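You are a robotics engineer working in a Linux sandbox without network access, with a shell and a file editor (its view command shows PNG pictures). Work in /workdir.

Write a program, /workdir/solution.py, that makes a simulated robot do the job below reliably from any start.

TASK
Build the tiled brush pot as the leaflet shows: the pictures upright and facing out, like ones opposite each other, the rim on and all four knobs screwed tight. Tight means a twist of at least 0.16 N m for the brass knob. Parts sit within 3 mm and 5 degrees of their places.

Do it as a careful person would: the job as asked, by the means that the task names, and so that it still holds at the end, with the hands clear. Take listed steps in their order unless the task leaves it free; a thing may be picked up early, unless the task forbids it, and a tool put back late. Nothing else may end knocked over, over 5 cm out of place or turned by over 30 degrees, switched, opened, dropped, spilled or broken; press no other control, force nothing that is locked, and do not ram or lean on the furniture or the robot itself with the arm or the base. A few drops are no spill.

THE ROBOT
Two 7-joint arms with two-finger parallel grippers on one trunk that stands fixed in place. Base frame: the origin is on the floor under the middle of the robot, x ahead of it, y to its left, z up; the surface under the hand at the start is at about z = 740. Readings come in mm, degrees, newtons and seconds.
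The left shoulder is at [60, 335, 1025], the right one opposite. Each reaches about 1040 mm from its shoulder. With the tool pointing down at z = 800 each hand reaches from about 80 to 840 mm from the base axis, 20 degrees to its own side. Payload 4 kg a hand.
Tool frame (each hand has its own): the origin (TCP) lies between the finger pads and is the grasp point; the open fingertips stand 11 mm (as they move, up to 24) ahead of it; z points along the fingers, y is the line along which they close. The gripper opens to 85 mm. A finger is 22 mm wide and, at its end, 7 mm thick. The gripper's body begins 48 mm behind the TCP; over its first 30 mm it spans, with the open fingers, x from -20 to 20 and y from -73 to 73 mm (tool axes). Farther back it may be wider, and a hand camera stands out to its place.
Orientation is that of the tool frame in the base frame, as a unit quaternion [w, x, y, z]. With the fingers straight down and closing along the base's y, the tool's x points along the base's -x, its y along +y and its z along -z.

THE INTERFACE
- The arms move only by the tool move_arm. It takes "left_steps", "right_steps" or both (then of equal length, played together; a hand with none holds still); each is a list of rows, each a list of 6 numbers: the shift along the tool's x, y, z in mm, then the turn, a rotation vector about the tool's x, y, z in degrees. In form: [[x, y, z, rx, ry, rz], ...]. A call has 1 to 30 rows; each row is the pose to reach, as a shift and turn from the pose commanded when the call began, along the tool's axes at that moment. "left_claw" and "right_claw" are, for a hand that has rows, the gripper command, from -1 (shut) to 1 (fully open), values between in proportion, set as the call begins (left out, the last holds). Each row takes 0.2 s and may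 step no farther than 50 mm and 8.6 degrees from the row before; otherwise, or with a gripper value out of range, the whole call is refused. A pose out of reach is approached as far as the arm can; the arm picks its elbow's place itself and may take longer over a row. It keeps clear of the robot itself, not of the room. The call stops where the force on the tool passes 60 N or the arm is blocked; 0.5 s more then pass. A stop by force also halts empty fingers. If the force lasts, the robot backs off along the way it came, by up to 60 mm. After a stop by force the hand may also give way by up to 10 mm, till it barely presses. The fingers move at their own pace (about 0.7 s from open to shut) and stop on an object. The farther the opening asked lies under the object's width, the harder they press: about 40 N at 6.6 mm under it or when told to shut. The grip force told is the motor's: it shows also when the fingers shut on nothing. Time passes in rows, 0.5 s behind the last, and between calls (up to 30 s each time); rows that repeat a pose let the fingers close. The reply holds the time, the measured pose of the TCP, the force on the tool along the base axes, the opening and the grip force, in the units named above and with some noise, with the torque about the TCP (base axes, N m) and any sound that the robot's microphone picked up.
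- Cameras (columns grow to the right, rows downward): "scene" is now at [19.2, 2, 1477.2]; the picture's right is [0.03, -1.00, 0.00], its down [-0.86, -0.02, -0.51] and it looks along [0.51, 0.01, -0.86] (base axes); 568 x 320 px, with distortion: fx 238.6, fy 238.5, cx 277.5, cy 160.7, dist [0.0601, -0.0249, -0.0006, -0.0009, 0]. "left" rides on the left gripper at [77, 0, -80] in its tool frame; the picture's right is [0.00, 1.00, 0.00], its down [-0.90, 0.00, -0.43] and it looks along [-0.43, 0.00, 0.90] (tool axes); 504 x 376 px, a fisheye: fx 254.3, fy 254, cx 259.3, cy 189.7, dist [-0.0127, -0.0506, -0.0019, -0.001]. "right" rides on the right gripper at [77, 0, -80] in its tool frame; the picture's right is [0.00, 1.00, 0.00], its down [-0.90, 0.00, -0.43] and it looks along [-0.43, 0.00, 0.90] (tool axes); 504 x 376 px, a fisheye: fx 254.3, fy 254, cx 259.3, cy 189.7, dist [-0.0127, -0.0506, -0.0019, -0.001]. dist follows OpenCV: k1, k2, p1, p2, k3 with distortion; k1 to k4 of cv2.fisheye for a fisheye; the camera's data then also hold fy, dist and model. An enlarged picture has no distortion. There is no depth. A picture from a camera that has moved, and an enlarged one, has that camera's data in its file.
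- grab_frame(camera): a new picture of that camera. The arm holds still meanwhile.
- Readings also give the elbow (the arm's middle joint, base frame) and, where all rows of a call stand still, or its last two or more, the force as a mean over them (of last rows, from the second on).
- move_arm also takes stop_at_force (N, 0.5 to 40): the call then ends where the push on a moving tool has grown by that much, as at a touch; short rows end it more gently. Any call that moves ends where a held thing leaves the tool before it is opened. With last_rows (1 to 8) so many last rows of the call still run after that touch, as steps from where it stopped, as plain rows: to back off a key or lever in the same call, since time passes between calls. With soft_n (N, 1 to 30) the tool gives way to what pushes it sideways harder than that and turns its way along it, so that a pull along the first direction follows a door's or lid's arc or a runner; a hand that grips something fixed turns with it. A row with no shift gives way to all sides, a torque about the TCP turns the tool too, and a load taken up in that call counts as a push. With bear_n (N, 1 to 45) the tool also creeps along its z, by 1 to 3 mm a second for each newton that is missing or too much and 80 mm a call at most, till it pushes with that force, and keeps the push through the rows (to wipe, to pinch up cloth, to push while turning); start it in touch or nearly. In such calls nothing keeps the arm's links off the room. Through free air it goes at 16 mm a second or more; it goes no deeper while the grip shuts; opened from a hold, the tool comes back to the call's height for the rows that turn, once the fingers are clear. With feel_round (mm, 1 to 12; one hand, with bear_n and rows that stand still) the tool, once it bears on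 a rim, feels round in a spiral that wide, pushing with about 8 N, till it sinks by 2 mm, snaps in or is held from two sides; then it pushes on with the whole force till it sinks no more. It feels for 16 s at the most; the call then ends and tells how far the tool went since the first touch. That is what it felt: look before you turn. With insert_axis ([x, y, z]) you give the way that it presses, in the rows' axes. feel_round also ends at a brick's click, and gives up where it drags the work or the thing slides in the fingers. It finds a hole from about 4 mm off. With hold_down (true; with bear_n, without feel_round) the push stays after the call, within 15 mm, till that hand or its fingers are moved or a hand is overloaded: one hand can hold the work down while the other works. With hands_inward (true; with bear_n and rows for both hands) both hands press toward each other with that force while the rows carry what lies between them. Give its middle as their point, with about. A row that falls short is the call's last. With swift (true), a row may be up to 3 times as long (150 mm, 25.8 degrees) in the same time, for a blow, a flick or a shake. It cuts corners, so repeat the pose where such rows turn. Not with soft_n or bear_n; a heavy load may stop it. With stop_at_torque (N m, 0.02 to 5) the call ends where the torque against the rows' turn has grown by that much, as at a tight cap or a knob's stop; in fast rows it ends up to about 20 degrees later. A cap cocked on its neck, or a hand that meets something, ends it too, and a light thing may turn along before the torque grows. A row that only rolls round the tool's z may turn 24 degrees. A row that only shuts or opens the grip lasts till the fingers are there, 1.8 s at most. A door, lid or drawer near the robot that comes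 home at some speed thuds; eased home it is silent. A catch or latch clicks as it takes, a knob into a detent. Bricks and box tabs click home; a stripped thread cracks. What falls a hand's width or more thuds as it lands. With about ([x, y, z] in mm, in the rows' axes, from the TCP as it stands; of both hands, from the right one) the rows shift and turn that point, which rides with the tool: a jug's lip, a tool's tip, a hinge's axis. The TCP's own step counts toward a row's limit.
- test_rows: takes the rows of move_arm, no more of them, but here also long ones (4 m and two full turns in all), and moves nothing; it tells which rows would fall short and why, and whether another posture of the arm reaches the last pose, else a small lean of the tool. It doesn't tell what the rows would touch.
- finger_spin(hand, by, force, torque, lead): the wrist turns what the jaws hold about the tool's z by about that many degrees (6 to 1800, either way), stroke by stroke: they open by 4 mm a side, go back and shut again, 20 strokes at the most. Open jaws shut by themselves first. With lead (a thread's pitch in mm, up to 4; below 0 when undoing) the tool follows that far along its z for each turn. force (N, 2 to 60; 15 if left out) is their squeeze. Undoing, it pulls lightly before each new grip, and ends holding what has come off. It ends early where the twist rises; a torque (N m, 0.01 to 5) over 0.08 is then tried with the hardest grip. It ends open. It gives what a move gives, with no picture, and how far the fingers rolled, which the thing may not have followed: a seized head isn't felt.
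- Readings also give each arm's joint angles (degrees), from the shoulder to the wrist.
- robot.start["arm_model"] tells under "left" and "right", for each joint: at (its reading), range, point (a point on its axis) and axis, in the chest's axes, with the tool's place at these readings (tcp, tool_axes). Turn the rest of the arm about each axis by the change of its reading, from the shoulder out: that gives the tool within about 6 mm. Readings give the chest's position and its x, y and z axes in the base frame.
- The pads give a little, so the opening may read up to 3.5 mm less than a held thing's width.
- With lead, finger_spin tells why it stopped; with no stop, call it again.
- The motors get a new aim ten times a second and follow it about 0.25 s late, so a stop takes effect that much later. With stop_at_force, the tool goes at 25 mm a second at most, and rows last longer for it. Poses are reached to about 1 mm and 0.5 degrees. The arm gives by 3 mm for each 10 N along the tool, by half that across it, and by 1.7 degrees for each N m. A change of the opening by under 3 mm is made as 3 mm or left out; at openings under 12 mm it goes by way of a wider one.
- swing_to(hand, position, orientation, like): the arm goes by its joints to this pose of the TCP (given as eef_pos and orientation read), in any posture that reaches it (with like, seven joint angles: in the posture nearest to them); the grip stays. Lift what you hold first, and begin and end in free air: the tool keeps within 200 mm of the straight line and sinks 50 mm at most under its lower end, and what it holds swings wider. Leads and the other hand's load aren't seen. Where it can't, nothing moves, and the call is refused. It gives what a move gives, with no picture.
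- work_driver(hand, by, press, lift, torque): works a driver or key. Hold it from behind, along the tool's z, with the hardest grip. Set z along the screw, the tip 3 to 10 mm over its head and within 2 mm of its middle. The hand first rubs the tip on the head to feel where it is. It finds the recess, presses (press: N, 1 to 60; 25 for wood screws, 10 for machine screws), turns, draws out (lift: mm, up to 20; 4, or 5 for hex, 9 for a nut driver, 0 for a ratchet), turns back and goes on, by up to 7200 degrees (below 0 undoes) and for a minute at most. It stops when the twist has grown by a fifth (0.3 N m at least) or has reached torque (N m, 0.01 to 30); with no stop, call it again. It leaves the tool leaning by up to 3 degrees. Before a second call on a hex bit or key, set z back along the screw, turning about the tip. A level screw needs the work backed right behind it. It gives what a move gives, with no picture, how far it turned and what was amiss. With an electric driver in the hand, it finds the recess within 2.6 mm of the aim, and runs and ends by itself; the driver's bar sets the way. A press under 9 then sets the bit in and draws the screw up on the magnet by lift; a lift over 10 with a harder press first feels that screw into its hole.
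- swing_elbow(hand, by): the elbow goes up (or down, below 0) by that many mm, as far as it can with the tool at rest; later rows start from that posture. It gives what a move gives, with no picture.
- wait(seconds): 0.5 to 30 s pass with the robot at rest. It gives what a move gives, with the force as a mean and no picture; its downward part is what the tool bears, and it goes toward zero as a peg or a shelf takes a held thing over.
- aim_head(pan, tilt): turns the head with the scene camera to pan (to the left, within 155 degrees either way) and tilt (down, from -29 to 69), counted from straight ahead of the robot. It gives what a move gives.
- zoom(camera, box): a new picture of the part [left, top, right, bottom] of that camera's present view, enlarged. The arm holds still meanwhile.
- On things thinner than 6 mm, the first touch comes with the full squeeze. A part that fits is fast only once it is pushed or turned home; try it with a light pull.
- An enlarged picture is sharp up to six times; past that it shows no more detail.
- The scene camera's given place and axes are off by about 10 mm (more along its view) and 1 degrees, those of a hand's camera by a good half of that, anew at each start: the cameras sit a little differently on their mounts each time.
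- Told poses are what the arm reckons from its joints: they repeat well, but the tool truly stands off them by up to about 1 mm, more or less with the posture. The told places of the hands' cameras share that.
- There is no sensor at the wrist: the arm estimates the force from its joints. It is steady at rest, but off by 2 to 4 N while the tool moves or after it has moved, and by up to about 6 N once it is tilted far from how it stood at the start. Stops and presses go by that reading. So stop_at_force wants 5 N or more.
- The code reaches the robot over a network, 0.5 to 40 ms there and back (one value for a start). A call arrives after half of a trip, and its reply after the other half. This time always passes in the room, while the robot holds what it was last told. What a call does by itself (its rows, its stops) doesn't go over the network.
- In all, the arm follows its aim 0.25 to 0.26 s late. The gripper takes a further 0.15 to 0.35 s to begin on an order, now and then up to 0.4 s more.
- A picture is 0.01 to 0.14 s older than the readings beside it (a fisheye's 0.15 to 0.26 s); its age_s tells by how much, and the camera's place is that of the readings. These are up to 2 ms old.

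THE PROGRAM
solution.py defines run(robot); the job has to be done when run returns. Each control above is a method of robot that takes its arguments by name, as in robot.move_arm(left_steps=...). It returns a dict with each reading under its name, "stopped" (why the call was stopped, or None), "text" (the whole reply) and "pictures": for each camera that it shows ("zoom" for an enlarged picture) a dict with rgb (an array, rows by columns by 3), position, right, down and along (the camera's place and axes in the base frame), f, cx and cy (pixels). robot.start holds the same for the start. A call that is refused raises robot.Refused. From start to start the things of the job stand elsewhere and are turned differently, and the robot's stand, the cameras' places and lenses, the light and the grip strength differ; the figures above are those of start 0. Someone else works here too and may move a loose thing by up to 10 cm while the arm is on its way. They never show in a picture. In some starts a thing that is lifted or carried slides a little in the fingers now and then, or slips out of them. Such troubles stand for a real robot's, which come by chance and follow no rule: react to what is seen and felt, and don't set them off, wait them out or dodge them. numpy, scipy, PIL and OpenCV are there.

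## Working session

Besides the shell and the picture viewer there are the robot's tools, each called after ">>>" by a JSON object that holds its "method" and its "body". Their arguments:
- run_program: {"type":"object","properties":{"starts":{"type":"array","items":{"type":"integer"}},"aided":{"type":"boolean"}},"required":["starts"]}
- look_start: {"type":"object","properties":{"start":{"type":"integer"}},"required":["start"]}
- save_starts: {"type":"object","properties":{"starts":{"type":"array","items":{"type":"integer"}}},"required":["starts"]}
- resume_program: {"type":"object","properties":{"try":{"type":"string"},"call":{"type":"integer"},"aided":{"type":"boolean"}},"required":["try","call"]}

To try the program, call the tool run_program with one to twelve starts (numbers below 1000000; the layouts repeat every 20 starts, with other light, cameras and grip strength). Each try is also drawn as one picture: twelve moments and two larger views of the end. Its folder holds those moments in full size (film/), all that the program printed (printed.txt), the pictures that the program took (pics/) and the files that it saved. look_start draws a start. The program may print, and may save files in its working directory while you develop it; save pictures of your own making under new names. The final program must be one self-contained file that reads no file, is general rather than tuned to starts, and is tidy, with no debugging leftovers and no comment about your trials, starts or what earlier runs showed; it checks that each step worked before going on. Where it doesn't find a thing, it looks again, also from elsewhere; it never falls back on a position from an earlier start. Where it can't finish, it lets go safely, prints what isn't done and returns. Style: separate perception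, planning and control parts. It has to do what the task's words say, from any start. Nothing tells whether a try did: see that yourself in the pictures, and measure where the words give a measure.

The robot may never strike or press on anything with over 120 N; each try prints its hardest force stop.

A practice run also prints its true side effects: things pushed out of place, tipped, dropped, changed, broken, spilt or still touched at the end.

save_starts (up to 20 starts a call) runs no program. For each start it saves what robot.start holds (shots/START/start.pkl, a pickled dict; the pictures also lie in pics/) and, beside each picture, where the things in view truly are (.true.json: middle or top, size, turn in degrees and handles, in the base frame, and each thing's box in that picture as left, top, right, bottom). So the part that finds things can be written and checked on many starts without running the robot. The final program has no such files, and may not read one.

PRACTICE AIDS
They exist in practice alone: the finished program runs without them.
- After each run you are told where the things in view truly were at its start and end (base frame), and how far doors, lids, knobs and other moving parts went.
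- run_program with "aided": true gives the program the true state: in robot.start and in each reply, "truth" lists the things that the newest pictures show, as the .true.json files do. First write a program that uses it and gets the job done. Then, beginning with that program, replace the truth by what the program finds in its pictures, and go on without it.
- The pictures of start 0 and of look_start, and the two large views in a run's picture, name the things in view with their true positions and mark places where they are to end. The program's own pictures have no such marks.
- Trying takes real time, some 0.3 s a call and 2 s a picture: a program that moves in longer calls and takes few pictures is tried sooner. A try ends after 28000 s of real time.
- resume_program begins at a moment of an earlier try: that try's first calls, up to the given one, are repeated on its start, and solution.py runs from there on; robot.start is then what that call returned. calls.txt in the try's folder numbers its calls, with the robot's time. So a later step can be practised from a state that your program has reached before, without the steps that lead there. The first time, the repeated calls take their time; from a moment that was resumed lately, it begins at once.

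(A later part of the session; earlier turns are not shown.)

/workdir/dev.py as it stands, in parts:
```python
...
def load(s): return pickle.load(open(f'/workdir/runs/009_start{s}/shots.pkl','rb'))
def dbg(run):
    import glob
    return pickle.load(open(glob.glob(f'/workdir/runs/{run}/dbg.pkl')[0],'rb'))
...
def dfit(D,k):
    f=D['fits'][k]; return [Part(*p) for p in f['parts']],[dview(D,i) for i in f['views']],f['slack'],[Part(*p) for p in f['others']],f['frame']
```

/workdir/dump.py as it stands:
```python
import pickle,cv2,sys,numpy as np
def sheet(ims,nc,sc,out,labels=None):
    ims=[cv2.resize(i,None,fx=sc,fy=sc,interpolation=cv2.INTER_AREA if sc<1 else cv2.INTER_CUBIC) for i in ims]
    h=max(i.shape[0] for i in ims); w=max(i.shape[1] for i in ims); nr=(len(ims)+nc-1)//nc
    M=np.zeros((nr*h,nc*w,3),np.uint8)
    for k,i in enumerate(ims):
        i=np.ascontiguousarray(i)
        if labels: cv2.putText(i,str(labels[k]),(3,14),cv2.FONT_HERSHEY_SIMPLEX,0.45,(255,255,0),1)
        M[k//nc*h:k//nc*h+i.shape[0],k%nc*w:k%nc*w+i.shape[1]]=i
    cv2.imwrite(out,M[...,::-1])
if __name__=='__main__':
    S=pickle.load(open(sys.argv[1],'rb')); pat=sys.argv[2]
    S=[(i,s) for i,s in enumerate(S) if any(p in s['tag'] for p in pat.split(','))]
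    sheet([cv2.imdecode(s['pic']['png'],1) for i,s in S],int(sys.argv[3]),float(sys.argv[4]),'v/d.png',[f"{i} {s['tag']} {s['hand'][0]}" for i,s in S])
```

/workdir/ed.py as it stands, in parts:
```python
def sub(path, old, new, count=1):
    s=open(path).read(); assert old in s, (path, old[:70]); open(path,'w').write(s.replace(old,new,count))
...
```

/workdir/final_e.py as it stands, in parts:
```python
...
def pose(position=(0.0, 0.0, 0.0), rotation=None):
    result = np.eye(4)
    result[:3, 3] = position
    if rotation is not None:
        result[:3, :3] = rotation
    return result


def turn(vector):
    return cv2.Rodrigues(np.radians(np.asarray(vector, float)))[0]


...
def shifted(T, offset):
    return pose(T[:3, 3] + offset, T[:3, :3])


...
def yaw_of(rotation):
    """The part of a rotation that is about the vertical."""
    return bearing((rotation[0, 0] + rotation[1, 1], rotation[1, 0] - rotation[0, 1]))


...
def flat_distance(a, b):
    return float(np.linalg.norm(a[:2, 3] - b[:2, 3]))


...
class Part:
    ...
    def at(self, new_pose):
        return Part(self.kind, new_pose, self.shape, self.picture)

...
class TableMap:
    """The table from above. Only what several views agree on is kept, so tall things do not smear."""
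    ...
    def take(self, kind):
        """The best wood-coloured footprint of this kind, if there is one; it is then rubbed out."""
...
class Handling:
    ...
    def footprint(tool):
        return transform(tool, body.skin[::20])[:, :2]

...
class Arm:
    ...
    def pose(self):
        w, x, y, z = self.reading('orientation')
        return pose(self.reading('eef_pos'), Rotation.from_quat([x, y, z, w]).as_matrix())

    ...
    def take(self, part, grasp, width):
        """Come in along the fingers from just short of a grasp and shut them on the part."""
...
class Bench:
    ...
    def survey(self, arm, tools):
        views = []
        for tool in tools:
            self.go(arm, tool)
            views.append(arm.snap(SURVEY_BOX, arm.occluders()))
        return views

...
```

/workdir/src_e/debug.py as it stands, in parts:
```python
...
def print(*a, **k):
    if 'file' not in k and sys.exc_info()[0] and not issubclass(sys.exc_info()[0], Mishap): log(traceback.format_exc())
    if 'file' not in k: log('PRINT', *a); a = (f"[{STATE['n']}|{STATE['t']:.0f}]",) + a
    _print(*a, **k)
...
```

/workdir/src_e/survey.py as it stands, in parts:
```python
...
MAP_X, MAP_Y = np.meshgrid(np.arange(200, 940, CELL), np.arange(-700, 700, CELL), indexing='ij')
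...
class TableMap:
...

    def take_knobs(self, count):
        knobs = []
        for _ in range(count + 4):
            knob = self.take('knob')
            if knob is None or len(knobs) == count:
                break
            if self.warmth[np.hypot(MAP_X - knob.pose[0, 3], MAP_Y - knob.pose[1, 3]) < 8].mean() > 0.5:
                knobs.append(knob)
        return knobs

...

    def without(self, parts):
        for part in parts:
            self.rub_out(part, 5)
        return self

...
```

```bash
cd /workdir && sed -n 1,286p src/edges.py
```

```text
# ======================================================================================
# Perception, 1: matching a part's edges with pictures
# ======================================================================================

# How far a part may be from where it is expected: along x, y, z, then about x, y, z
ON_TABLE = (6.0, 6.0, 0.7, 0.1, 0.1, 4.0)
UNMOVED = (2.0, 2.0, 0.7, 0.1, 0.1, 1.0)
IN_HOLDER = (4.0, 4.0, 1.0, 1.0, 1.0, 4.0)
IN_FINGERS = (1.2, 1.0, 3.0, 0.5, 0.7, 0.7)
SLIPPED = (3.0, 1.0, 7.0, 2.0, 3.0, 1.5)
ON_ROD = (1.5, 1.5, 2.0, 2.0, 2.0, 4.0)
ANY_WAY = (6.0, 6.0, 5.0, 1.0, 1.0, 3.0)

# Brightness and two colour differences; wood and table often differ only in colour
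CONTRASTS = np.array([[0.3, 0.5, 0.2], [0.8, 0.0, -0.8], [0.4, -0.8, 0.4]])


@dataclass(eq=False)
class View:
    """An undistorted picture from a hand's camera."""
    image: np.ndarray
    camera: np.ndarray
    focal: float
    centre: np.ndarray
    hand: list  # the gripper and its load

    @property
    def eye(self):
        return self.camera[:3, 3]

    def project(self, points):
        """Pixel positions, and whether they are in the picture."""
        local = transform(inverse(self.camera), points)
        pixels = self.focal * local[..., :2] / np.maximum(local[..., 2:], 1.0) + self.centre
        size = np.array(self.image.shape[1::-1])
        return pixels, (local[..., 2] > 1) & np.all((pixels > 1) & (pixels < size - 2), axis=-1)

    def sample(self, points, layer=None):
        """Values of the picture, or of a layer of the same size, at a two-dimensional array of points."""
        pixels = self.project(points)[0].astype(np.float32)
        return cv2.remap(self.image if layer is None else layer, pixels[..., 0], pixels[..., 1],
                         cv2.INTER_LINEAR, borderMode=cv2.BORDER_REPLICATE)

    def shows(self, points, others=()):
        return self.project(points)[1] & ~Solids([*self.hand, *others]).hide(points, self.eye, 0.5)


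class Lens:
    """A hand's fisheye camera: where it sits on the tool and what it can see."""

    def __init__(self, picture, tool):
        self.mount = inverse(tool) @ self.told_pose(picture)
        self.error = np.eye(4)
        self.focal, self.centre = picture['f'], np.array([picture['cx'], picture['cy']])
        self.distortion = np.array(picture['dist'])
        self.size = np.array(picture['rgb'].shape[1::-1])

    @staticmethod
    def told_pose(picture):
        axes = np.column_stack([picture[name] for name in ('right', 'down', 'along')])
        return pose(picture['position'], Rotation.from_matrix(axes).as_matrix())

    def pixels(self, tool, points):
        local = transform(inverse(tool @ self.mount @ self.error), points)
        radius = np.linalg.norm(local[:, :2], axis=1, keepdims=True)
        angle = np.minimum(np.arctan2(radius, local[:, 2:]), 1.2)
        angle = angle * (1 + angle ** (2 * np.arange(1, 5)) @ self.distortion[:4, None])
        return self.centre + self.focal * angle * unit(local[:, :2])

    def sees(self, tool, points, others):
        pixels = self.pixels(tool, points)
        inside = np.all((pixels > 5) & (pixels < self.size - 5) & (np.abs(pixels - self.centre) < 190), axis=1)
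        return inside & ~Solids(others).hide(points, (tool @ self.mount @ self.error)[:3, 3], 0.5)

    def box_around(self, tool, points, margin):
        """The piece of the picture that holds the points, with a margin in millimetres."""
        around = (points[:, None] + margin * np.r_[np.eye(3), -np.eye(3)]).reshape(-1, 3)
        pixels = np.clip(self.pixels(tool, around), np.maximum(self.centre - 190, 0), np.minimum(self.centre + 190, self.size))
        half = min(max(42, np.ptp(pixels, axis=0).max() / 2), self.size.min() / 2)
        middle = np.clip((pixels.min(0) + pixels.max(0)) / 2, half, self.size - half)
        return [int(value) for value in np.r_[middle - half, middle + half]]

    def view(self, picture, hand):
        return View(picture['rgb'].astype(np.float32), self.told_pose(picture) @ self.error, picture['f'],
                    np.array([picture['cx'], picture['cy']]), hand)


@dataclass
class Edges:
    """Visible edge points, and the contrast met at a row of offsets across each of them."""
    points: np.ndarray
    normals: np.ndarray
    grain: np.ndarray  # millimetres per pixel
    offsets: np.ndarray
    contrast: np.ndarray

    @property
    def tolerance(self):
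        return np.hypot(0.25, 0.8 * self.grain)

    def slopes(self, frame):
        """How far each point moves across its edge for each small shift and turn of the frame."""
        points, normals = transform(inverse(frame), self.points), self.normals @ frame[:3, :3]
        return np.c_[normals, np.radians(np.cross(points, normals))]

    def nearest(self, expected, spread):
        """Offset and contrast of the best edge near the expected offset."""
        c = self.contrast
        peaks = (c[:, 1:-1] >= c[:, :-2]) & (c[:, 1:-1] > c[:, 2:])
        nearness = np.exp(-0.5 * ((self.offsets[1:-1] - expected[:, None]) / spread[:, None]) ** 2)
        best = np.argmax(peaks * c[:, 1:-1] * nearness, axis=1) + 1
        rows = np.arange(len(c))
        before, at, after = (c[rows, best + k] for k in (-1, 0, 1))
        between = np.clip(0.5 * (before - after) / np.minimum(before - 2 * at + after, -1e-6), -0.5, 0.5)
        return self.offsets[best] + between * (self.offsets[1] - self.offsets[0]), at * peaks[rows, best - 1]

    def support(self, expected):
        """How much more contrast lies at the expected offsets than a little beside them."""
        agreement = []
        for aside in (0.0, -2.5, 2.5):
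            aim = expected + aside * self.tolerance
            offsets, contrast = self.nearest(aim, self.tolerance)
            agreement.append(np.mean(contrast * np.exp(-0.5 * ((offsets - aim) / (0.8 * self.tolerance)) ** 2)))
        return float(agreement[0] - np.mean(agreement[1:]))


@dataclass
class Match:
    motion: np.ndarray  # takes the parts from where they were expected to where they are
    support: float  # how clearly the pictures show their edges there, from about 0 to 1

    @property
    def found(self):
        return self.support > 0.25


def visible_edges(parts, view, others):
    points = np.concatenate([transform(part.pose, part.shape.points) for part in parts])
    tangents = np.concatenate([part.shape.tangents @ part.pose[:3, :3].T for part in parts])
    faces = np.concatenate([part.shape.faces @ part.pose[:3, :3].T for part in parts])
    sharp = np.concatenate([part.shape.sharp for part in parts])
    sight = unit(view.eye - points)
    facing = np.einsum('nkj,nj->nk', faces, sight) > 0
    normals = np.cross(tangents, sight)
    keep = np.where(sharp, facing.any(1), facing[:, 0] != facing[:, 1]) & (np.linalg.norm(normals, axis=1) > 0.15)
    keep[keep] = view.shows(points[keep], others) & ~Solids(parts).hide(points[keep], view.eye, -0.4)
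    return points[keep], unit(normals[keep]), np.cross(sight, unit(normals))[keep]


def read_edges(parts, views, others, reach):
    offsets = np.linspace(-reach, reach, 81)
    step = offsets[1] - offsets[0]
    rows = []
    for view in views:
        points, normals, tangents = visible_edges(parts, view, others)
        if len(points) == 0:
            continue
        grain = transform(inverse(view.camera), points)[:, 2] / view.focal
        across = points[:, None] + offsets[:, None] * normals[:, None]
        colours = np.mean([view.sample(across + (k * grain[:, None] * tangents)[:, None]) for k in (-2, 0, 2)], axis=0)
        blur = max(0.8, np.median(grain) / step, 0.1 / step)
        change = ndimage.gaussian_filter1d(colours @ CONTRASTS.T, blur, axis=1, order=1, mode='nearest')
        level = ndimage.gaussian_filter1d(colours.mean(2), 6 * blur, axis=1, mode='nearest')
        strength = np.linalg.norm(change, axis=2) * blur / (level + 25)
        strength = np.maximum(strength - 0.7 * ndimage.gaussian_filter1d(strength, 4 * blur, axis=1, mode='nearest'), 0)
        rows.append((points, normals, grain, strength / (strength + 0.02)))
    if not rows:
        return None
    points, normals, grain, contrast = (np.concatenate(column) for column in zip(*rows))
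    return Edges(points, normals, grain, offsets, contrast)


def search_motion(edges, frame, slack, so_far, scales):
    """The motion, within the slack, that lays the edges on the most contrast; searched ever more finely."""
    random = np.random.default_rng(0)
    chosen = random.permutation(len(edges.points))[:400]
    slopes, contrast = edges.slopes(frame)[chosen], edges.contrast[chosen]
    step = edges.offsets[1] - edges.offsets[0]
    best = np.zeros((1, 6))
    for scale in scales:
        spread = np.linalg.inv(6 * slopes.T @ slopes / len(slopes) / scale ** 2 + np.diag(slack ** -2))
        tries = best[random.integers(len(best), size=2000)] + random.multivariate_normal(np.zeros(6), spread, 2000)
        tries = np.r_[best, tries]
        smooth = ndimage.gaussian_filter1d(contrast, max(0.7, min(1.5, 0.25 * scale) / step), axis=1, mode='constant')
        smooth = np.pad(smooth, ((0, 0), (1, 1)))
        columns = np.clip(np.rint((tries @ slopes.T - edges.offsets[0]) / step).astype(int) + 1, 0, smooth.shape[1] - 1)
        likelihood = np.exp(-0.01 * np.sum(((so_far + tries) / slack) ** 2, axis=1))
        best = tries[np.argsort(-smooth[np.arange(len(slopes)), columns].mean(1) * likelihood)[:30]]
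    return best[0]


def refine_motion(edges, frame, slack, so_far):
    """A robust least-squares step onto the nearest edges, and how well it lands on them."""
    slopes, tolerance = edges.slopes(frame), edges.tolerance
    motion = np.zeros(6)
    for spread in (1.5, 1.0, 1.0):
        offsets, contrast = edges.nearest(slopes @ motion, 1.5 * spread * tolerance)
        misfit = (offsets - slopes @ motion) / tolerance
        weights = contrast / (1 + (misfit / spread) ** 2) ** 2 / tolerance ** 2 * min(1.0, 100 / len(offsets))
        motion = np.linalg.solve(slopes.T @ (weights[:, None] * slopes) + np.diag(slack ** -2),
                                 slopes.T @ (weights * offsets) - so_far / slack ** 2)
    return motion, edges.support(slopes @ motion)


def support(parts, views, others):
    """How clearly the views show the parts' edges just where they are."""
    edges = read_edges(parts, views, others, 3.5)
    return edges.support(np.zeros(len(edges.points))) if edges else 0.0


def match(parts, views, slack, others=(), frame=None):
    """Move the parts as one body, about the frame, till their edges lie on those in the views."""
    slack = np.array(slack, float)
    frame = pose(parts[0].middle, parts[0].pose[:3, :3]) if frame is None else frame
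    step, clearness = np.zeros(6), 0.0
    for reach, scales in ((2.5 * slack[:3].max() + 2, (30, 3, 1.5, 0.8)), (3.5, (1.2, 0.8, 0.5, 0.25)), (3.5, None)):
        moved = frame @ pose(step[:3], turn(step[3:]))
        edges = read_edges([part.at(moved @ inverse(frame) @ part.pose) for part in parts], views, others, reach)
        if edges is None or len(edges.points) < 15:
            return Match(np.eye(4), 0.0)
        pivot = pose(moved[:3, 3], frame[:3, :3])
        if scales:
            step = step + search_motion(edges, pivot, slack, step, scales)
        else:
            change, clearness = refine_motion(edges, pivot, slack, step)
            step = step + change
    return Match(frame @ pose(step[:3], turn(step[3:])) @ inverse(frame), clearness)


def clearest(matches):
    """The first of the matches, unless a later one is clearly better."""
    best = None
    for seen in matches:
        if best is None or seen.support > best.support + 0.06:
            best = seen
    return best


def match_near_first(parts, views, slacks, others=(), frame=None):
    return clearest(match(parts, views, slack, others, frame) for slack in slacks)


def match_held(guesses, slack, view, tool):
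    """The motion from the first guess to where the view shows a held part, which may be near any of the guesses."""
    def near(guess, leeway):
        seen = match([guess], [view], leeway, frame=tool)
        return replace(seen, motion=seen.motion @ guess.pose @ inverse(guesses[0].pose))

    others = [near(guess, slack) for guess in guesses]
    return clearest([near(guesses[0], IN_FINGERS), max(others, key=lambda seen: seen.support)])


def camera_error(views, poses):
    """How a camera really sits against its told place, from the poses that it saw of the pot's base."""
    centre = pose(UP * ROD_TIP / 2)

    def misfit(guess):
        error, base = pose(guess[:3], turn(guess[3:6])), upright(*guess[6:]) @ centre
        rows = [guess[:3] / 6, guess[3:6] / 1.0, [(guess[8] - TABLE_Z) / 0.3]]
        for view, seen in zip(views, poses):
            off = inverse(base) @ view.camera @ error @ inverse(view.camera) @ seen @ centre
            rows += [off[:3, 3] / 0.5, turn_vector(off) / 0.15]
        return np.concatenate(rows)

    start = np.r_[np.zeros(6), poses[0][:2, 3], TABLE_Z, yaw_of(poses[0])]
    result = least_squares(misfit, start, loss='soft_l1')
    return pose(result.x[:3], turn(result.x[3:6])), upright(*result.x[6:]), float(np.sqrt(np.mean(result.fun ** 2)))


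def calibration(views, base, others):
    """A camera's error and the true pose of the base, from views all round it; None if they do not agree.

    What the first views tell of the error helps to find the base in the others.
    """
    error, misfit, poses = np.eye(4), np.inf, {}
    for view in views + views:
        corrected = replace(view, camera=view.camera @ error)
        seen = match([base], [corrected], ANY_WAY, others)
        poses.pop(view, None)
        if seen.found:
            poses[view] = view.camera @ inverse(corrected.camera) @ seen.motion @ base.pose
            error, base_pose, misfit = camera_error(list(poses), list(poses.values()))
            base = base.at(base_pose)
    return (error, base.pose) if len(poses) >= len(views) - 1 and misfit < 1.5 else None
```

```bash
cd /workdir && ls runs/*/dbg.pkl | wc -l; nproc; free -g | head -2; grep -l "follow_pot basex\([2-9]\|1[0-9]\) v[0-9]*x[48] " runs/*/log.txt | wc -l; grep -h "follow_pot basex\([2-9]\|1[0-9]\) v[0-9]*x[48] " runs/*/log.txt | awk '{print $4, substr($5,index($5,"x"))}' | sort | uniq -c; grep -n "def glancing_poses" -A16 src/planning.py; grep -n "def survey_poses" -A16 src/planning.py
```

```text
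84
2
               total        used        free      shared  buff/cache   available
Mem:               3           0           3           0           0           3
40
      2 basex10 x4
      7 basex10 x8
     15 basex11 x8
     27 basex12 x8
     24 basex13 x8
      5 basex2 x8
      8 basex3 x8
      5 basex4 x8
      4 basex6 x4
     28 basex6 x8
     10 basex7 x8
     21 basex8 x4
     62 basex8 x8
      2 basex9 x4
     21 basex9 x8
192:def glancing_poses(hand, point):
193-    """Poses over a point and round about it, from which the camera sees what is near."""
194-    middle = np.r_[point[:2], max(point[2] + 30, 1000)]
195-    return [within_reach(hand, tool_pose(middle + turn([0, 0, yaw]) @ (40, 0, 0), yaw), EASY_STRETCH)
196-            for yaw in bearing(middle - shoulder(hand)) + SIDES[hand] * np.array([50, 130, 210, 290])]
197-
198-
199-def viewpoint(arms, eye, targets, busy_hand, others=()):
200-    """The arm and the pose that best show the targets from about the eye, and the cost."""
201-    options = []
202-    for arm, yaw, lean in itertools.product(arms, range(0, 360, 15), (0, 15, -15)):
203-        tool = tool_pose((0, 0, 0), yaw, lean)
204-        wanted = shifted(tool, eye - (tool @ arm.lens.mount)[:3, 3])
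205-        tool = within_reach(arm.hand, wanted, EASY_STRETCH - 12)
206-        cost = strain(arm.hand, tool) + abs(lean) / 30 + flat_distance(tool, wanted) / 30 + (arm.hand != busy_hand)
207-        options.append((cost, (arm, tool)))
208-    solids = Solids(others)
175:def survey_poses(hand, attempt):
176-    """High poses from which a hand's camera covers its half of the table; they differ from attempt to attempt."""
177-    aside = turn(UP * 100 * attempt) @ (45 * bool(attempt), 0, 0)
178-    places = [aside + (x, SIDES[hand] * y, CRUISE_Z) for x, y in ((450, 380), (620, 330), (600, 60), (440, 60))]
179-    return [within_reach(hand, tool_pose(place, bearing(place - shoulder(hand)) + SIDES[hand] * 20)) for place in places]
180-
181-
182-def circling_poses(hand, base):
183-    """Poses from which the camera sees the pot's base from all round."""
184-    above = transform(base.pose, UP * 205)
185-    poses = []
186-    for wound, lean, ahead in ((20, 0, -15), (100, 0, 25), (180, 20, 25), (260, 0, -5), (325, -10, 25)):
187-        tool = tool_pose(above, bearing(above - shoulder(hand)) + SIDES[hand] * wound, lean)
188-        poses.append(within_reach(hand, at_height(tool @ pose((ahead, 0, 0)), above[2]), EASY_STRETCH))
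189-    return poses
190-
191-
```

```bash
cd /workdir && cat > t80.py <<'EOF'
from dev import *
import glob
cases=[]
for f in sorted(glob.glob('runs/*/dbg.pkl')):
    run=f.split('/')[1]
    if int(run[:3])<30: continue
    try: D=pickle.load(open(f,'rb'))
    except Exception as e: continue
    seen=set()
    for k,ft in enumerate(D['fits']):
        if 'follow_pot' in ft.get('who','') and len(ft['views'])>=4 and len(ft['parts'])>1 and ft['support']>0.3 and ft['views'][0] not in seen and ft['views'][0]>=0:
            seen.add(ft['views'][0]); cases.append((run,k,len(ft['parts']),len(ft['views'])))
print(len(cases)); pickle.dump(cases,open('potcases.pkl','wb'))
from collections import Counter
print(Counter((c[2],c[3]) for c in cases))
EOF
python t80.py
cat > t81.py <<'EOF'
from dev import *
cases=pickle.load(open('potcases.pkl','rb'))
ims=[];last=None
for run,k,n,nv in cases:
    if run!=last: D=dbg(run); last=run
    parts,views,slack,others,frame=dfit(D,k); m=D['fits'][k]['motion']; base=parts[0].at(m@parts[0].pose)
    T=TableMap(views); wood=T.wood.copy(); b=T.take('base')
    e=(flat_distance(b.pose,base.pose), (yaw_of(b.pose)-yaw_of(base.pose)+45)%90-45) if b else None
    print(run,k,n,nv,e and np.round(e,1),flush=True)
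    i,j=int((base.pose[0,3]-200)/2),int((base.pose[1,3]+700)/2)
    w=np.pad(wood,100)[i+100-70:i+100+70,j+100-70:j+100+70]
    im=cv2.cvtColor((w*255).astype(np.uint8),cv2.COLOR_GRAY2BGR); cv2.putText(im,f'{n}x{nv}',(2,12),0,.45,(0,255,0) if e and e[0]<8 else (0,0,255),1); ims.append(im)
while len(ims)%12: ims.append(ims[0]*0)
cv2.imwrite('m.png',np.vstack([np.hstack(ims[i:i+12]) for i in range(0,len(ims),12)]))
EOF
timeout 560 python t81.py
```

```text
20
Counter({(6, 8): 10, (8, 8): 5, (8, 4): 2, (3, 8): 1, (7, 8): 1, (6, 4): 1})
040_start76 92 3 8 [ 0.5 -0.1]
040_start76 323 7 8 [0.5 0.6]
041_start71 237 6 8 [0.6 0.5]
041_start71 481 8 8 [374.9 -38.9]
041_start76 237 6 8 [ 0.5 -0.7]
041_start76 373 8 4 [0.7 0.7]
041_start76 599 8 8 [0.6 1.5]
041_start77 237 6 8 [1.  0.5]
042_start73 251 6 8 [0.5 0.5]
042_start73 465 8 8 [417.5   2.8]
042_start74 188 6 4 [ 0.3 -0.4]
042_start74 260 6 8 [ 1.  -0.6]
042_start74 328 6 8 [ 1.7 -0.6]
042_start76 251 6 8 [ 0.6 -0.2]
042_start76 295 6 8 [ 1.5 -0.2]
042_start76 437 8 4 [ 0.7 -3. ]
042_start76 741 8 8 [ 0.9 -1.6]
042_start77 251 6 8 [ 1.3 -1.2]
042_start77 408 8 8 [1.6 0.1]
053_start76 653 6 8 [1.  0.4]
```

```bash
cd /workdir && grep "follow_pot basex\(9\|1[0-9]\) v[0-9]*x[48] " runs/*/log.txt | awk '{print $1,$4,$5,$6}' | sed 's/log.txt:.*\] / /; s/runs.//' | awk '{k=$1" "$3; if(!(k in s)){s[k]=1; print}}' | head -60; ls -la runs/*/dbg.pkl | awk '{print $9,$5}' | tail -50 | tr '\n' ' '
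```

```text
012_start0/ basex9 v83x8 s0.23
012_start0/ basex10 v101x8 s0.43
012_start0/ basex11 v117x8 s0.40
012_start0/ basex12 v132x8 s0.42
012_start0/ basex12 v144x8 s0.32
012_start0/ basex12 v153x8 s0.19
012_start1/ basex9 v63x8 s0.40
012_start1/ basex9 v72x8 s0.40
012_start1/ basex9 v81x8 s0.40
012_start1/ basex9 v90x8 s0.39
012_start1/ basex9 v99x8 s0.39
012_start1/ basex9 v108x8 s0.38
014_start0/ basex10 v64x4 s0.33
014_start0/ basex10 v69x4 s0.32
014_start1/ basex9 v60x4 s0.27
014_start1/ basex9 v65x4 s0.31
014_start3/ basex9 v64x8 s0.22
014_start5/ basex11 v74x8 s0.23
016_start25/ basex12 v80x8 s0.36
016_start32/ basex10 v63x8 s0.39
016_start32/ basex11 v77x8 s0.10
016_start34/ basex13 v96x8 s0.34
016_start35/ basex10 v63x8 s0.34
016_start35/ basex13 v93x8 s0.31
016_start36/ basex9 v59x8 s0.36
016_start36/ basex12 v84x8 s0.07
016_start37/ basex12 v77x8 s0.29
024_start20/ basex12 v92x8 s0.21
024_start22/ basex9 v67x8 s0.31
024_start22/ basex13 v115x8 s0.28
024_start25/ basex11 v84x8 s0.32
024_start34/ basex12 v97x8 s0.37
024_start34/ basex12 v108x8 s0.37
024_start34/ basex12 v116x8 s0.30
024_start34/ basex12 v124x8 s0.32
024_start34/ basex12 v132x8 s0.39
024_start34/ basex12 v140x8 s0.36
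024_start37/ basex11 v109x8 s0.35
027_start43/ basex12 v150x8 s0.30
027_start43/ basex13 v165x8 s0.30
027_start43/ basex13 v173x8 s0.35
027_start49/ basex9 v95x8 s0.36
027_start49/ basex9 v108x8 s0.19
027_start49/ basex9 v130x8 s0.28
027_start49/ basex10 v148x8 s0.39
027_start49/ basex13 v173x8 s0.35
027_start49/ basex13 v191x8 s0.34
027_start49/ basex13 v199x8 s0.38
027_start49/ basex13 v207x8 s0.36
027_start49/ basex13 v215x8 s0.32
027_start49/ basex13 v223x8 s0.34
029_start62/ basex11 v92x8 s0.35
029_start65/ basex11 v90x8 s0.38
058_start114/ basex13 v0x8 s0.13
runs/024_start24/dbg.pkl 11802000 runs/024_start25/dbg.pkl 11429920 runs/024_start33/dbg.pkl 7460677 runs/024_start35/dbg.pkl 13024098 runs/024_start36/dbg.pkl 11800518 runs/025_start21/dbg.pkl 35 runs/026_start21/dbg.pkl 6402957 runs/027_start40/dbg.pkl 12179105 runs/027_start43/dbg.pkl 19655788 runs/027_start46/dbg.pkl 17629082 runs/027_start49/dbg.pkl 27460523 runs/028_start41/dbg.pkl 6512498 runs/028_start45/dbg.pkl 15792378 runs/028_start50/dbg.pkl 8813361 runs/028_start56/dbg.pkl 13158812 runs/029_start60/dbg.pkl 10696691 runs/029_start61/dbg.pkl 11536698 runs/029_start62/dbg.pkl 14558908 runs/029_start63/dbg.pkl 12246144 runs/029_start64/dbg.pkl 13224105 runs/029_start65/dbg.pkl 14661462 runs/030_start65/dbg.pkl 35 runs/031_start65/dbg.pkl 35 runs/032_start65/dbg.pkl 35 runs/033_start65/dbg.pkl 35 runs/034_start65/dbg.pkl 35 runs/036_start68/dbg.pkl 35 runs/037_start24/dbg.pkl 5656219 runs/037_start32/dbg.pkl 5125099 runs/037_start39/dbg.pkl 3876406 runs/037_start68/dbg.pkl 4251369 runs/040_start76/dbg.pkl 15390323 runs/041_start71/dbg.pkl 13768252 runs/041_start76/dbg.pkl 19252613 runs/041_start77/dbg.pkl 8024521 runs/042_start73/dbg.pkl 14774065 runs/042_start74/dbg.pkl 37767706 runs/042_start76/dbg.pkl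 21503143 runs/042_start77/dbg.pkl 9330353 runs/043_start68/dbg.pkl 16621019 runs/043_start71/dbg.pkl 21790205 runs/043_start74/dbg.pkl 21394378 runs/043_start77/dbg.pkl 18319521 runs/045_start96/dbg.pkl 7758599 runs/053_start13/dbg.pkl 14945896 runs/053_start18/dbg.pkl 15652167 runs/053_start76/dbg.pkl 22225396 runs/053_start96/dbg.pkl 14502458 runs/055_start94/dbg.pkl 496429 runs/058_start114/dbg.pkl 3888315 
```

View /workdir/m.png

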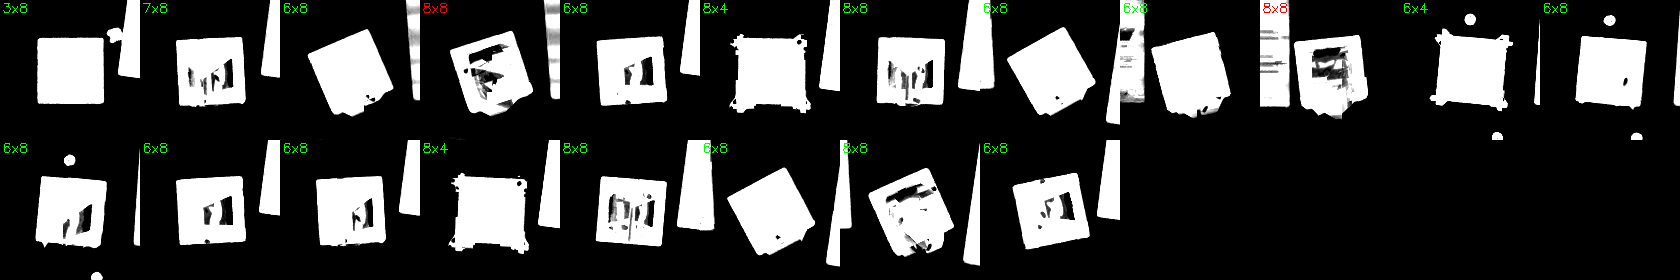

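```bash
cd /workdir && python - <<'EOF'
from ed import sub
sub('src/survey.py','''    def without(self, parts):
''','''    def only_near(self, part, distance):
        self.wood[np.hypot(MAP_X - part.pose[0, 3], MAP_Y - part.pose[1, 3]) > distance] = 0
        return self

    def without(self, parts):
''')
EOF
cat > t80.py <<'EOF'
from dev import *
import glob
cases=[]
for f in sorted(glob.glob('runs/*/dbg.pkl')):
    run=f.split('/')[1]
    if int(run[:3])<16: continue
    try: D=pickle.load(open(f,'rb'))
    except Exception as e: continue
    seen=set()
    for k,ft in enumerate(D['fits']):
        if ft['parts'][0][0]=='base' and len(ft['views'])>=4 and len(ft['parts'])>6 and ft['support']>0.27 and ft['views'][0] not in seen and ft['views'][0]>=0:
            seen.add(ft['views'][0]); cases.append((run,k,len(ft['parts']),len(ft['views'])))
print(len(cases)); pickle.dump(cases,open('potcases.pkl','wb'))
from collections import Counter
print(Counter((c[2],c[3]) for c in cases))
EOF
python t80.py
cat > t81.py <<'EOF'
from dev import *
cases=pickle.load(open('potcases.pkl','rb'))
ims=[];last=None; rnd=np.random.default_rng(0)
for run,k,n,nv in cases:
    if run!=last: D=dbg(run); last=run
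    try: parts,views,slack,others,frame=dfit(D,k)
    except Exception as e: print(run,'skip',e); continue
    m=D['fits'][k]['motion']; base=parts[0].at(m@parts[0].pose)
    T=TableMap(views); wood=T.wood.copy(); out=[]
    for a in rnd.uniform(0,360,3):
        T.wood=wood.copy(); old=base.at(shifted(base.pose,turn([0,0,a])@(100,0,0)))
        b=T.only_near(old,215).take('base')
        out.append((round(flat_distance(b.pose,base.pose),1), round((yaw_of(b.pose)-yaw_of(base.pose)+45)%90-45,1)) if b else None)
    print(run,k,n,nv,out,flush=True)
    i,j=int((base.pose[0,3]-200)/2),int((base.pose[1,3]+700)/2)
    w=np.pad(wood,100)[i+100-70:i+100+70,j+100-70:j+100+70]
    im=cv2.cvtColor((w*255).astype(np.uint8),cv2.COLOR_GRAY2BGR); cv2.putText(im,f'{n}x{nv}',(2,12),0,.45,(0,255,0) if all(e and e[0]<8 for e in out) else (0,0,255),1); ims.append(im)
while len(ims)%12: ims.append(ims[0]*0)
cv2.imwrite('m.png',np.vstack([np.hstack(ims[i:i+12]) for i in range(0,len(ims),12)]))
EOF
timeout 560 python t81.py
```

```text
54
Counter({(8, 8): 21, (13, 8): 11, (7, 8): 5, (12, 8): 4, (11, 8): 4, (9, 8): 4, (10, 8): 3, (8, 4): 2})
016_start21 83 7 8 [(0.3, -0.0), (0.3, -0.0), (0.3, -0.0)]
016_start21 109 8 8 [(1.5, -1.1), (1.5, -1.1), (1.5, -1.1)]
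016_start25 166 12 8 [(1.1, -0.0), (1.1, -0.0), (1.1, -0.0)]
016_start32 111 10 8 [(205.7, 24.8), (0.3, 0.8), (0.3, 0.8)]
016_start32 142 11 8 [(217.3, 30.4), (1.3, 0.4), (1.3, 0.4)]
016_start34 183 13 8 [(0.3, 0.7), (0.3, 0.7), (0.3, 0.7)]
016_start35 111 10 8 [(0.6, 1.9), (0.6, 1.9), (0.6, 1.9)]
016_start35 197 13 8 [None, None, None]
016_start36 100 9 8 [(0.2, -1.1), (0.2, -1.1), (0.2, -1.1)]
016_start36 166 12 8 [(0.6, 0.9), (0.6, 0.9), (0.6, 0.9)]
016_start37 154 12 8 [(0.5, -1.0), (0.5, -1.0), (0.5, -1.0)]
024_start22 206 9 8 [(0.6, -1.2), (0.6, -1.2), (0.6, -1.2)]
024_start22 371 13 8 [(1.2, 1.2), (1.2, 1.2), (1.2, 1.2)]
024_start25 267 11 8 [(1.3, -1.5), (1.3, -1.5), (1.3, -1.5)]
027_start40 192 8 8 [(0.7, 1.1), (0.7, 1.1), (0.7, 1.1)]
027_start40 219 8 8 [(0.7, 0.9), (0.7, 0.9), (0.7, 0.9)]
027_start40 268 8 8 [(0.6, 1.1), (0.6, 1.1), (0.6, 1.1)]
027_start40 281 8 8 [(0.3, 1.1), (0.3, 1.1), (0.3, 1.1)]
027_start40 294 8 8 [(0.5, 1.0), (0.5, 1.0), (0.5, 1.0)]
027_start40 307 8 8 [(0.8, 1.1), (0.8, 1.1), (0.8, 1.1)]
027_start43 172 7 8 [(1.1, -0.9), (1.1, -0.9), (1.1, -0.9)]
027_start43 226 8 8 [(0.3, -0.6), (0.3, -0.6), (0.3, -0.6)]
027_start43 293 8 8 [(1.4, -0.7), (1.4, -0.7), (1.4, -0.7)]
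027_start43 437 12 8 [(1.8, -1.1), (1.8, -1.1), (1.8, -1.1)]
027_start43 515 13 8 [(0.6, -1.0), (0.6, -1.0), (0.6, -1.0)]
027_start43 523 13 8 [(0.6, -0.9), (0.6, -0.9), (0.6, -0.9)]
027_start46 172 7 8 [(0.8, 0.9), (0.8, 0.9), (0.8, 0.9)]
027_start46 242 7 8 [(0.4, 1.0), (0.4, 1.0), (0.4, 1.0)]
027_start46 313 8 8 [(0.3, 0.5), (0.3, 0.5), (0.3, 0.5)]
027_start46 326 8 8 [(1.1, 0.6), (1.1, 0.6), (1.1, 0.6)]
027_start46 339 8 8 [(0.7, 0.5), (0.7, 0.5), (0.7, 0.5)]
027_start46 352 8 8 [(0.6, 0.4), (0.6, 0.4), (0.6, 0.4)]
027_start46 365 8 8 [(1.2, 0.3), (1.2, 0.3), (1.2, 0.3)]
027_start46 378 8 8 [(1.2, 0.5), (1.2, 0.5), (1.2, 0.5)]
027_start49 273 8 8 [(0.9, 0.6), (0.9, 0.6), (0.9, 0.6)]
027_start49 311 9 8 [(0.9, -0.4), (0.9, -0.4), (0.9, -0.4)]
027_start49 402 9 8 [(0.6, -0.5), (0.6, -0.5), (0.6, -0.5)]
027_start49 443 10 8 [(1.0, -0.5), (1.0, -0.5), (1.0, -0.5)]
027_start49 564 13 8 [(0.7, -0.5), (0.7, -0.5), (0.7, -0.5)]
027_start49 671 13 8 [(0.9, -0.5), (0.9, -0.5), (0.9, -0.5)]
027_start49 679 13 8 [(0.9, -0.5), (0.9, -0.5), (0.9, -0.5)]
027_start49 687 13 8 [(33.1, -0.6), (33.1, -0.6), (33.1, -0.6)]
027_start49 695 13 8 [(0.8, -0.5), (0.8, -0.5), (0.8, -0.5)]
027_start49 703 13 8 [(1.0, -0.5), (1.0, -0.5), (1.0, -0.5)]
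029_start62 282 11 8 [(0.2, 1.4), (0.2, 1.4), (0.2, 1.4)]
029_start65 289 11 8 [(0.8, -0.2), (0.8, -0.2), (0.8, -0.2)]
040_start76 323 7 8 [(0.5, 0.6), (0.5, 0.6), (0.5, 0.6)]
041_start71 481 8 8 [(0.4, 0.1), (0.4, 0.1), (0.4, 0.1)]
041_start76 373 8 4 [(0.7, 0.7), (0.7, 0.7), (0.7, 0.7)]
041_start76 599 8 8 [(0.6, 1.5), (0.6, 1.5), (0.6, 1.5)]
042_start73 465 8 8 [(146.4, -6.2), (0.9, -0.2), (0.9, -0.2)]
042_start76 437 8 4 [(0.7, -3.0), (0.7, -3.0), (0.7, -3.0)]
042_start76 741 8 8 [(0.9, -1.6), (0.9, -1.6), (0.9, -1.6)]
042_start77 408 8 8 [(1.6, 0.1), (1.6, 0.1), (1.6, 0.1)]
```

View /workdir/m.png

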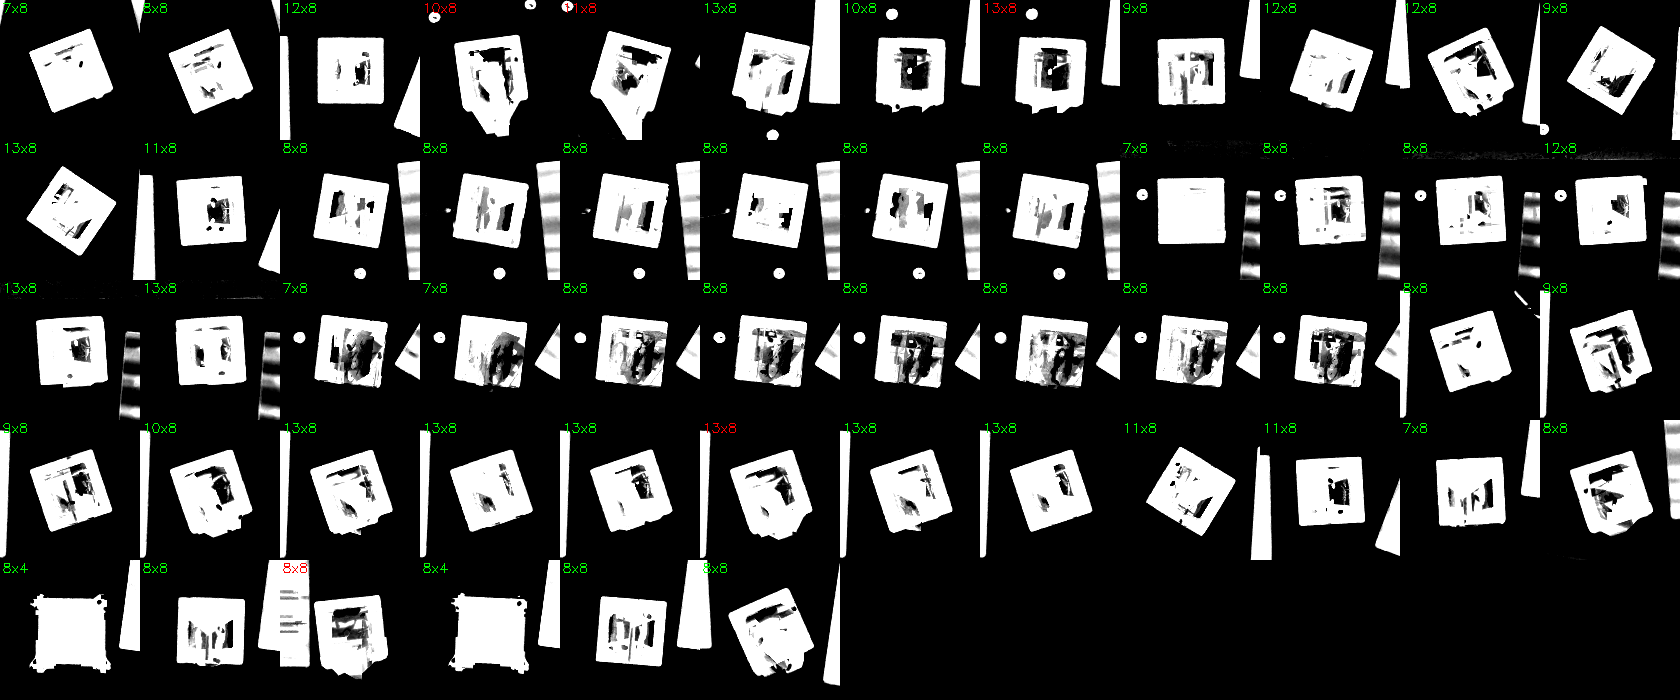

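```bash
cd /workdir && python - <<'EOF'
from ed import sub
sub('src/survey.py','''    def only_near(self, part, distance):
        self.wood[np.hypot(MAP_X - part.pose[0, 3], MAP_Y - part.pose[1, 3]) > distance] = 0
        return self

''','')
sub('src/survey.py','''    def take_knobs(self, count):
''','''    def take_pot(self, last_seen):
        """The base of a pot, not far from where it was; its tiles leave holes in its footprint."""
        near = np.hypot(MAP_X - last_seen.pose[0, 3], MAP_Y - last_seen.pose[1, 3]) < 230
        self.wood = (near & ndimage.binary_fill_holes(self.wood > 0.5)).astype(np.float32)
        return self.take('base')

    def take_knobs(self, count):
''')
EOF
sed -i "s/b=T.only_near(old,215).take('base')/b=T.without([o for o in others if o.kind!='base' and flat_distance(o.pose,base.pose)>70]).take_pot(old)/" t81.py
timeout 560 python t81.py | awk '{print}' | cut -c1-110
```

```text
016_start21 83 7 8 [(0.3, -0.0), (0.3, -0.0), (0.3, -0.0)]
016_start21 109 8 8 [(1.5, -1.1), (1.5, -1.1), (1.5, -1.1)]
016_start25 166 12 8 [(1.1, -0.0), (1.1, -0.0), (1.1, -0.0)]
016_start32 111 10 8 [(0.3, 0.8), (0.3, 0.8), (0.3, 0.8)]
016_start32 142 11 8 [(1.3, 0.4), (1.3, 0.4), (1.3, 0.4)]
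016_start34 183 13 8 [(1.8, 0.7), (1.8, 0.7), (1.8, 0.7)]
016_start35 111 10 8 [(0.6, 1.9), (0.6, 1.9), (0.6, 1.9)]
016_start35 197 13 8 [(1.9, 3.5), (1.9, 3.5), (1.9, 3.5)]
016_start36 100 9 8 [(0.2, -1.1), (0.2, -1.1), (0.2, -1.1)]
016_start36 166 12 8 [(0.6, 0.9), (0.6, 0.9), (0.6, 0.9)]
016_start37 154 12 8 [(0.5, -1.0), (0.5, -1.0), (0.5, -1.0)]
024_start22 206 9 8 [(0.6, -1.2), (0.6, -1.2), (0.6, -1.2)]
024_start22 371 13 8 [(1.2, 1.2), (1.2, 1.2), (1.2, 1.2)]
024_start25 267 11 8 [(1.3, -1.5), (1.3, -1.5), (1.3, -1.5)]
027_start40 192 8 8 [(0.7, 1.1), (0.7, 1.1), (0.7, 1.1)]
027_start40 219 8 8 [(0.7, 0.9), (0.7, 0.9), (0.7, 0.9)]
027_start40 268 8 8 [(0.6, 1.1), (0.6, 1.1), (0.6, 1.1)]
027_start40 281 8 8 [(0.3, 1.1), (0.3, 1.1), (0.3, 1.1)]
027_start40 294 8 8 [(0.5, 1.0), (0.5, 1.0), (0.5, 1.0)]
027_start40 307 8 8 [(0.8, 1.1), (0.8, 1.1), (0.8, 1.1)]
027_start43 172 7 8 [(1.1, -0.9), (1.1, -0.9), (1.1, -0.9)]
027_start43 226 8 8 [(0.3, -0.6), (0.3, -0.6), (0.3, -0.6)]
027_start43 293 8 8 [(1.4, -0.7), (1.4, -0.7), (1.4, -0.7)]
027_start43 437 12 8 [(1.8, -1.1), (1.8, -1.1), (1.8, -1.1)]
027_start43 515 13 8 [(0.6, -1.0), (0.6, -1.0), (0.6, -1.0)]
027_start43 523 13 8 [(0.6, -3.9), (0.6, -3.9), (0.6, -3.9)]
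027_start46 172 7 8 [(0.8, 0.9), (0.8, 0.9), (0.8, 0.9)]
027_start46 242 7 8 [(0.4, 1.0), (0.4, 1.0), (0.4, 1.0)]
027_start46 313 8 8 [(1.7, 0.5), (1.7, 0.5), (1.7, 0.5)]
027_start46 326 8 8 [(1.1, 0.6), (1.1, 0.6), (1.1, 0.6)]
027_start46 339 8 8 [(0.7, 0.5), (0.7, 0.5), (0.7, 0.5)]
027_start46 352 8 8 [(0.6, 0.4), (0.6, 0.4), (0.6, 0.4)]
027_start46 365 8 8 [(1.2, 0.3), (1.2, 0.3), (1.2, 0.3)]
027_start46 378 8 8 [(1.2, 0.5), (1.2, 0.5), (1.2, 0.5)]
027_start49 273 8 8 [(0.9, 0.6), (0.9, 0.6), (0.9, 0.6)]
027_start49 311 9 8 [(0.9, -0.4), (0.9, -0.4), (0.9, -0.4)]
027_start49 402 9 8 [(0.6, -0.5), (0.6, -0.5), (0.6, -0.5)]
027_start49 443 10 8 [(1.0, -0.5), (1.0, -0.5), (1.0, -0.5)]
027_start49 564 13 8 [(0.7, -0.5), (0.7, -0.5), (0.7, -0.5)]
027_start49 671 13 8 [(0.9, -0.5), (0.9, -0.5), (0.9, -0.5)]
027_start49 679 13 8 [(0.9, -0.5), (0.9, -0.5), (0.9, -0.5)]
027_start49 687 13 8 [(0.9, -0.6), (0.9, -0.6), (0.9, -0.6)]
027_start49 695 13 8 [(0.8, -0.5), (0.8, -0.5), (0.8, -0.5)]
027_start49 703 13 8 [(1.0, -0.5), (1.0, -0.5), (1.0, -0.5)]
029_start62 282 11 8 [(0.2, 1.4), (0.2, 1.4), (0.2, 1.4)]
029_start65 289 11 8 [(0.8, -0.2), (0.8, -0.2), (0.8, -0.2)]
040_start76 323 7 8 [(0.5, 0.6), (0.5, 0.6), (0.5, 0.6)]
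041_start71 481 8 8 [(0.4, 0.1), (0.4, 0.1), (0.4, 0.1)]
041_start76 373 8 4 [(1.7, 0.7), (1.7, 0.7), (1.7, 0.7)]
041_start76 599 8 8 [(0.6, 1.5), (0.6, 1.5), (0.6, 1.5)]
042_start73 465 8 8 [(0.9, -0.2), (0.9, -0.2), (0.9, -0.2)]
042_start76 437 8 4 [(0.7, -3.0), (0.7, -3.0), (0.7, -3.0)]
042_start76 741 8 8 [(0.9, -1.6), (0.9, -1.6), (0.9, -1.6)]
042_start77 408 8 8 [(1.6, 0.1), (1.6, 0.1), (1.6, 0.1)]
```

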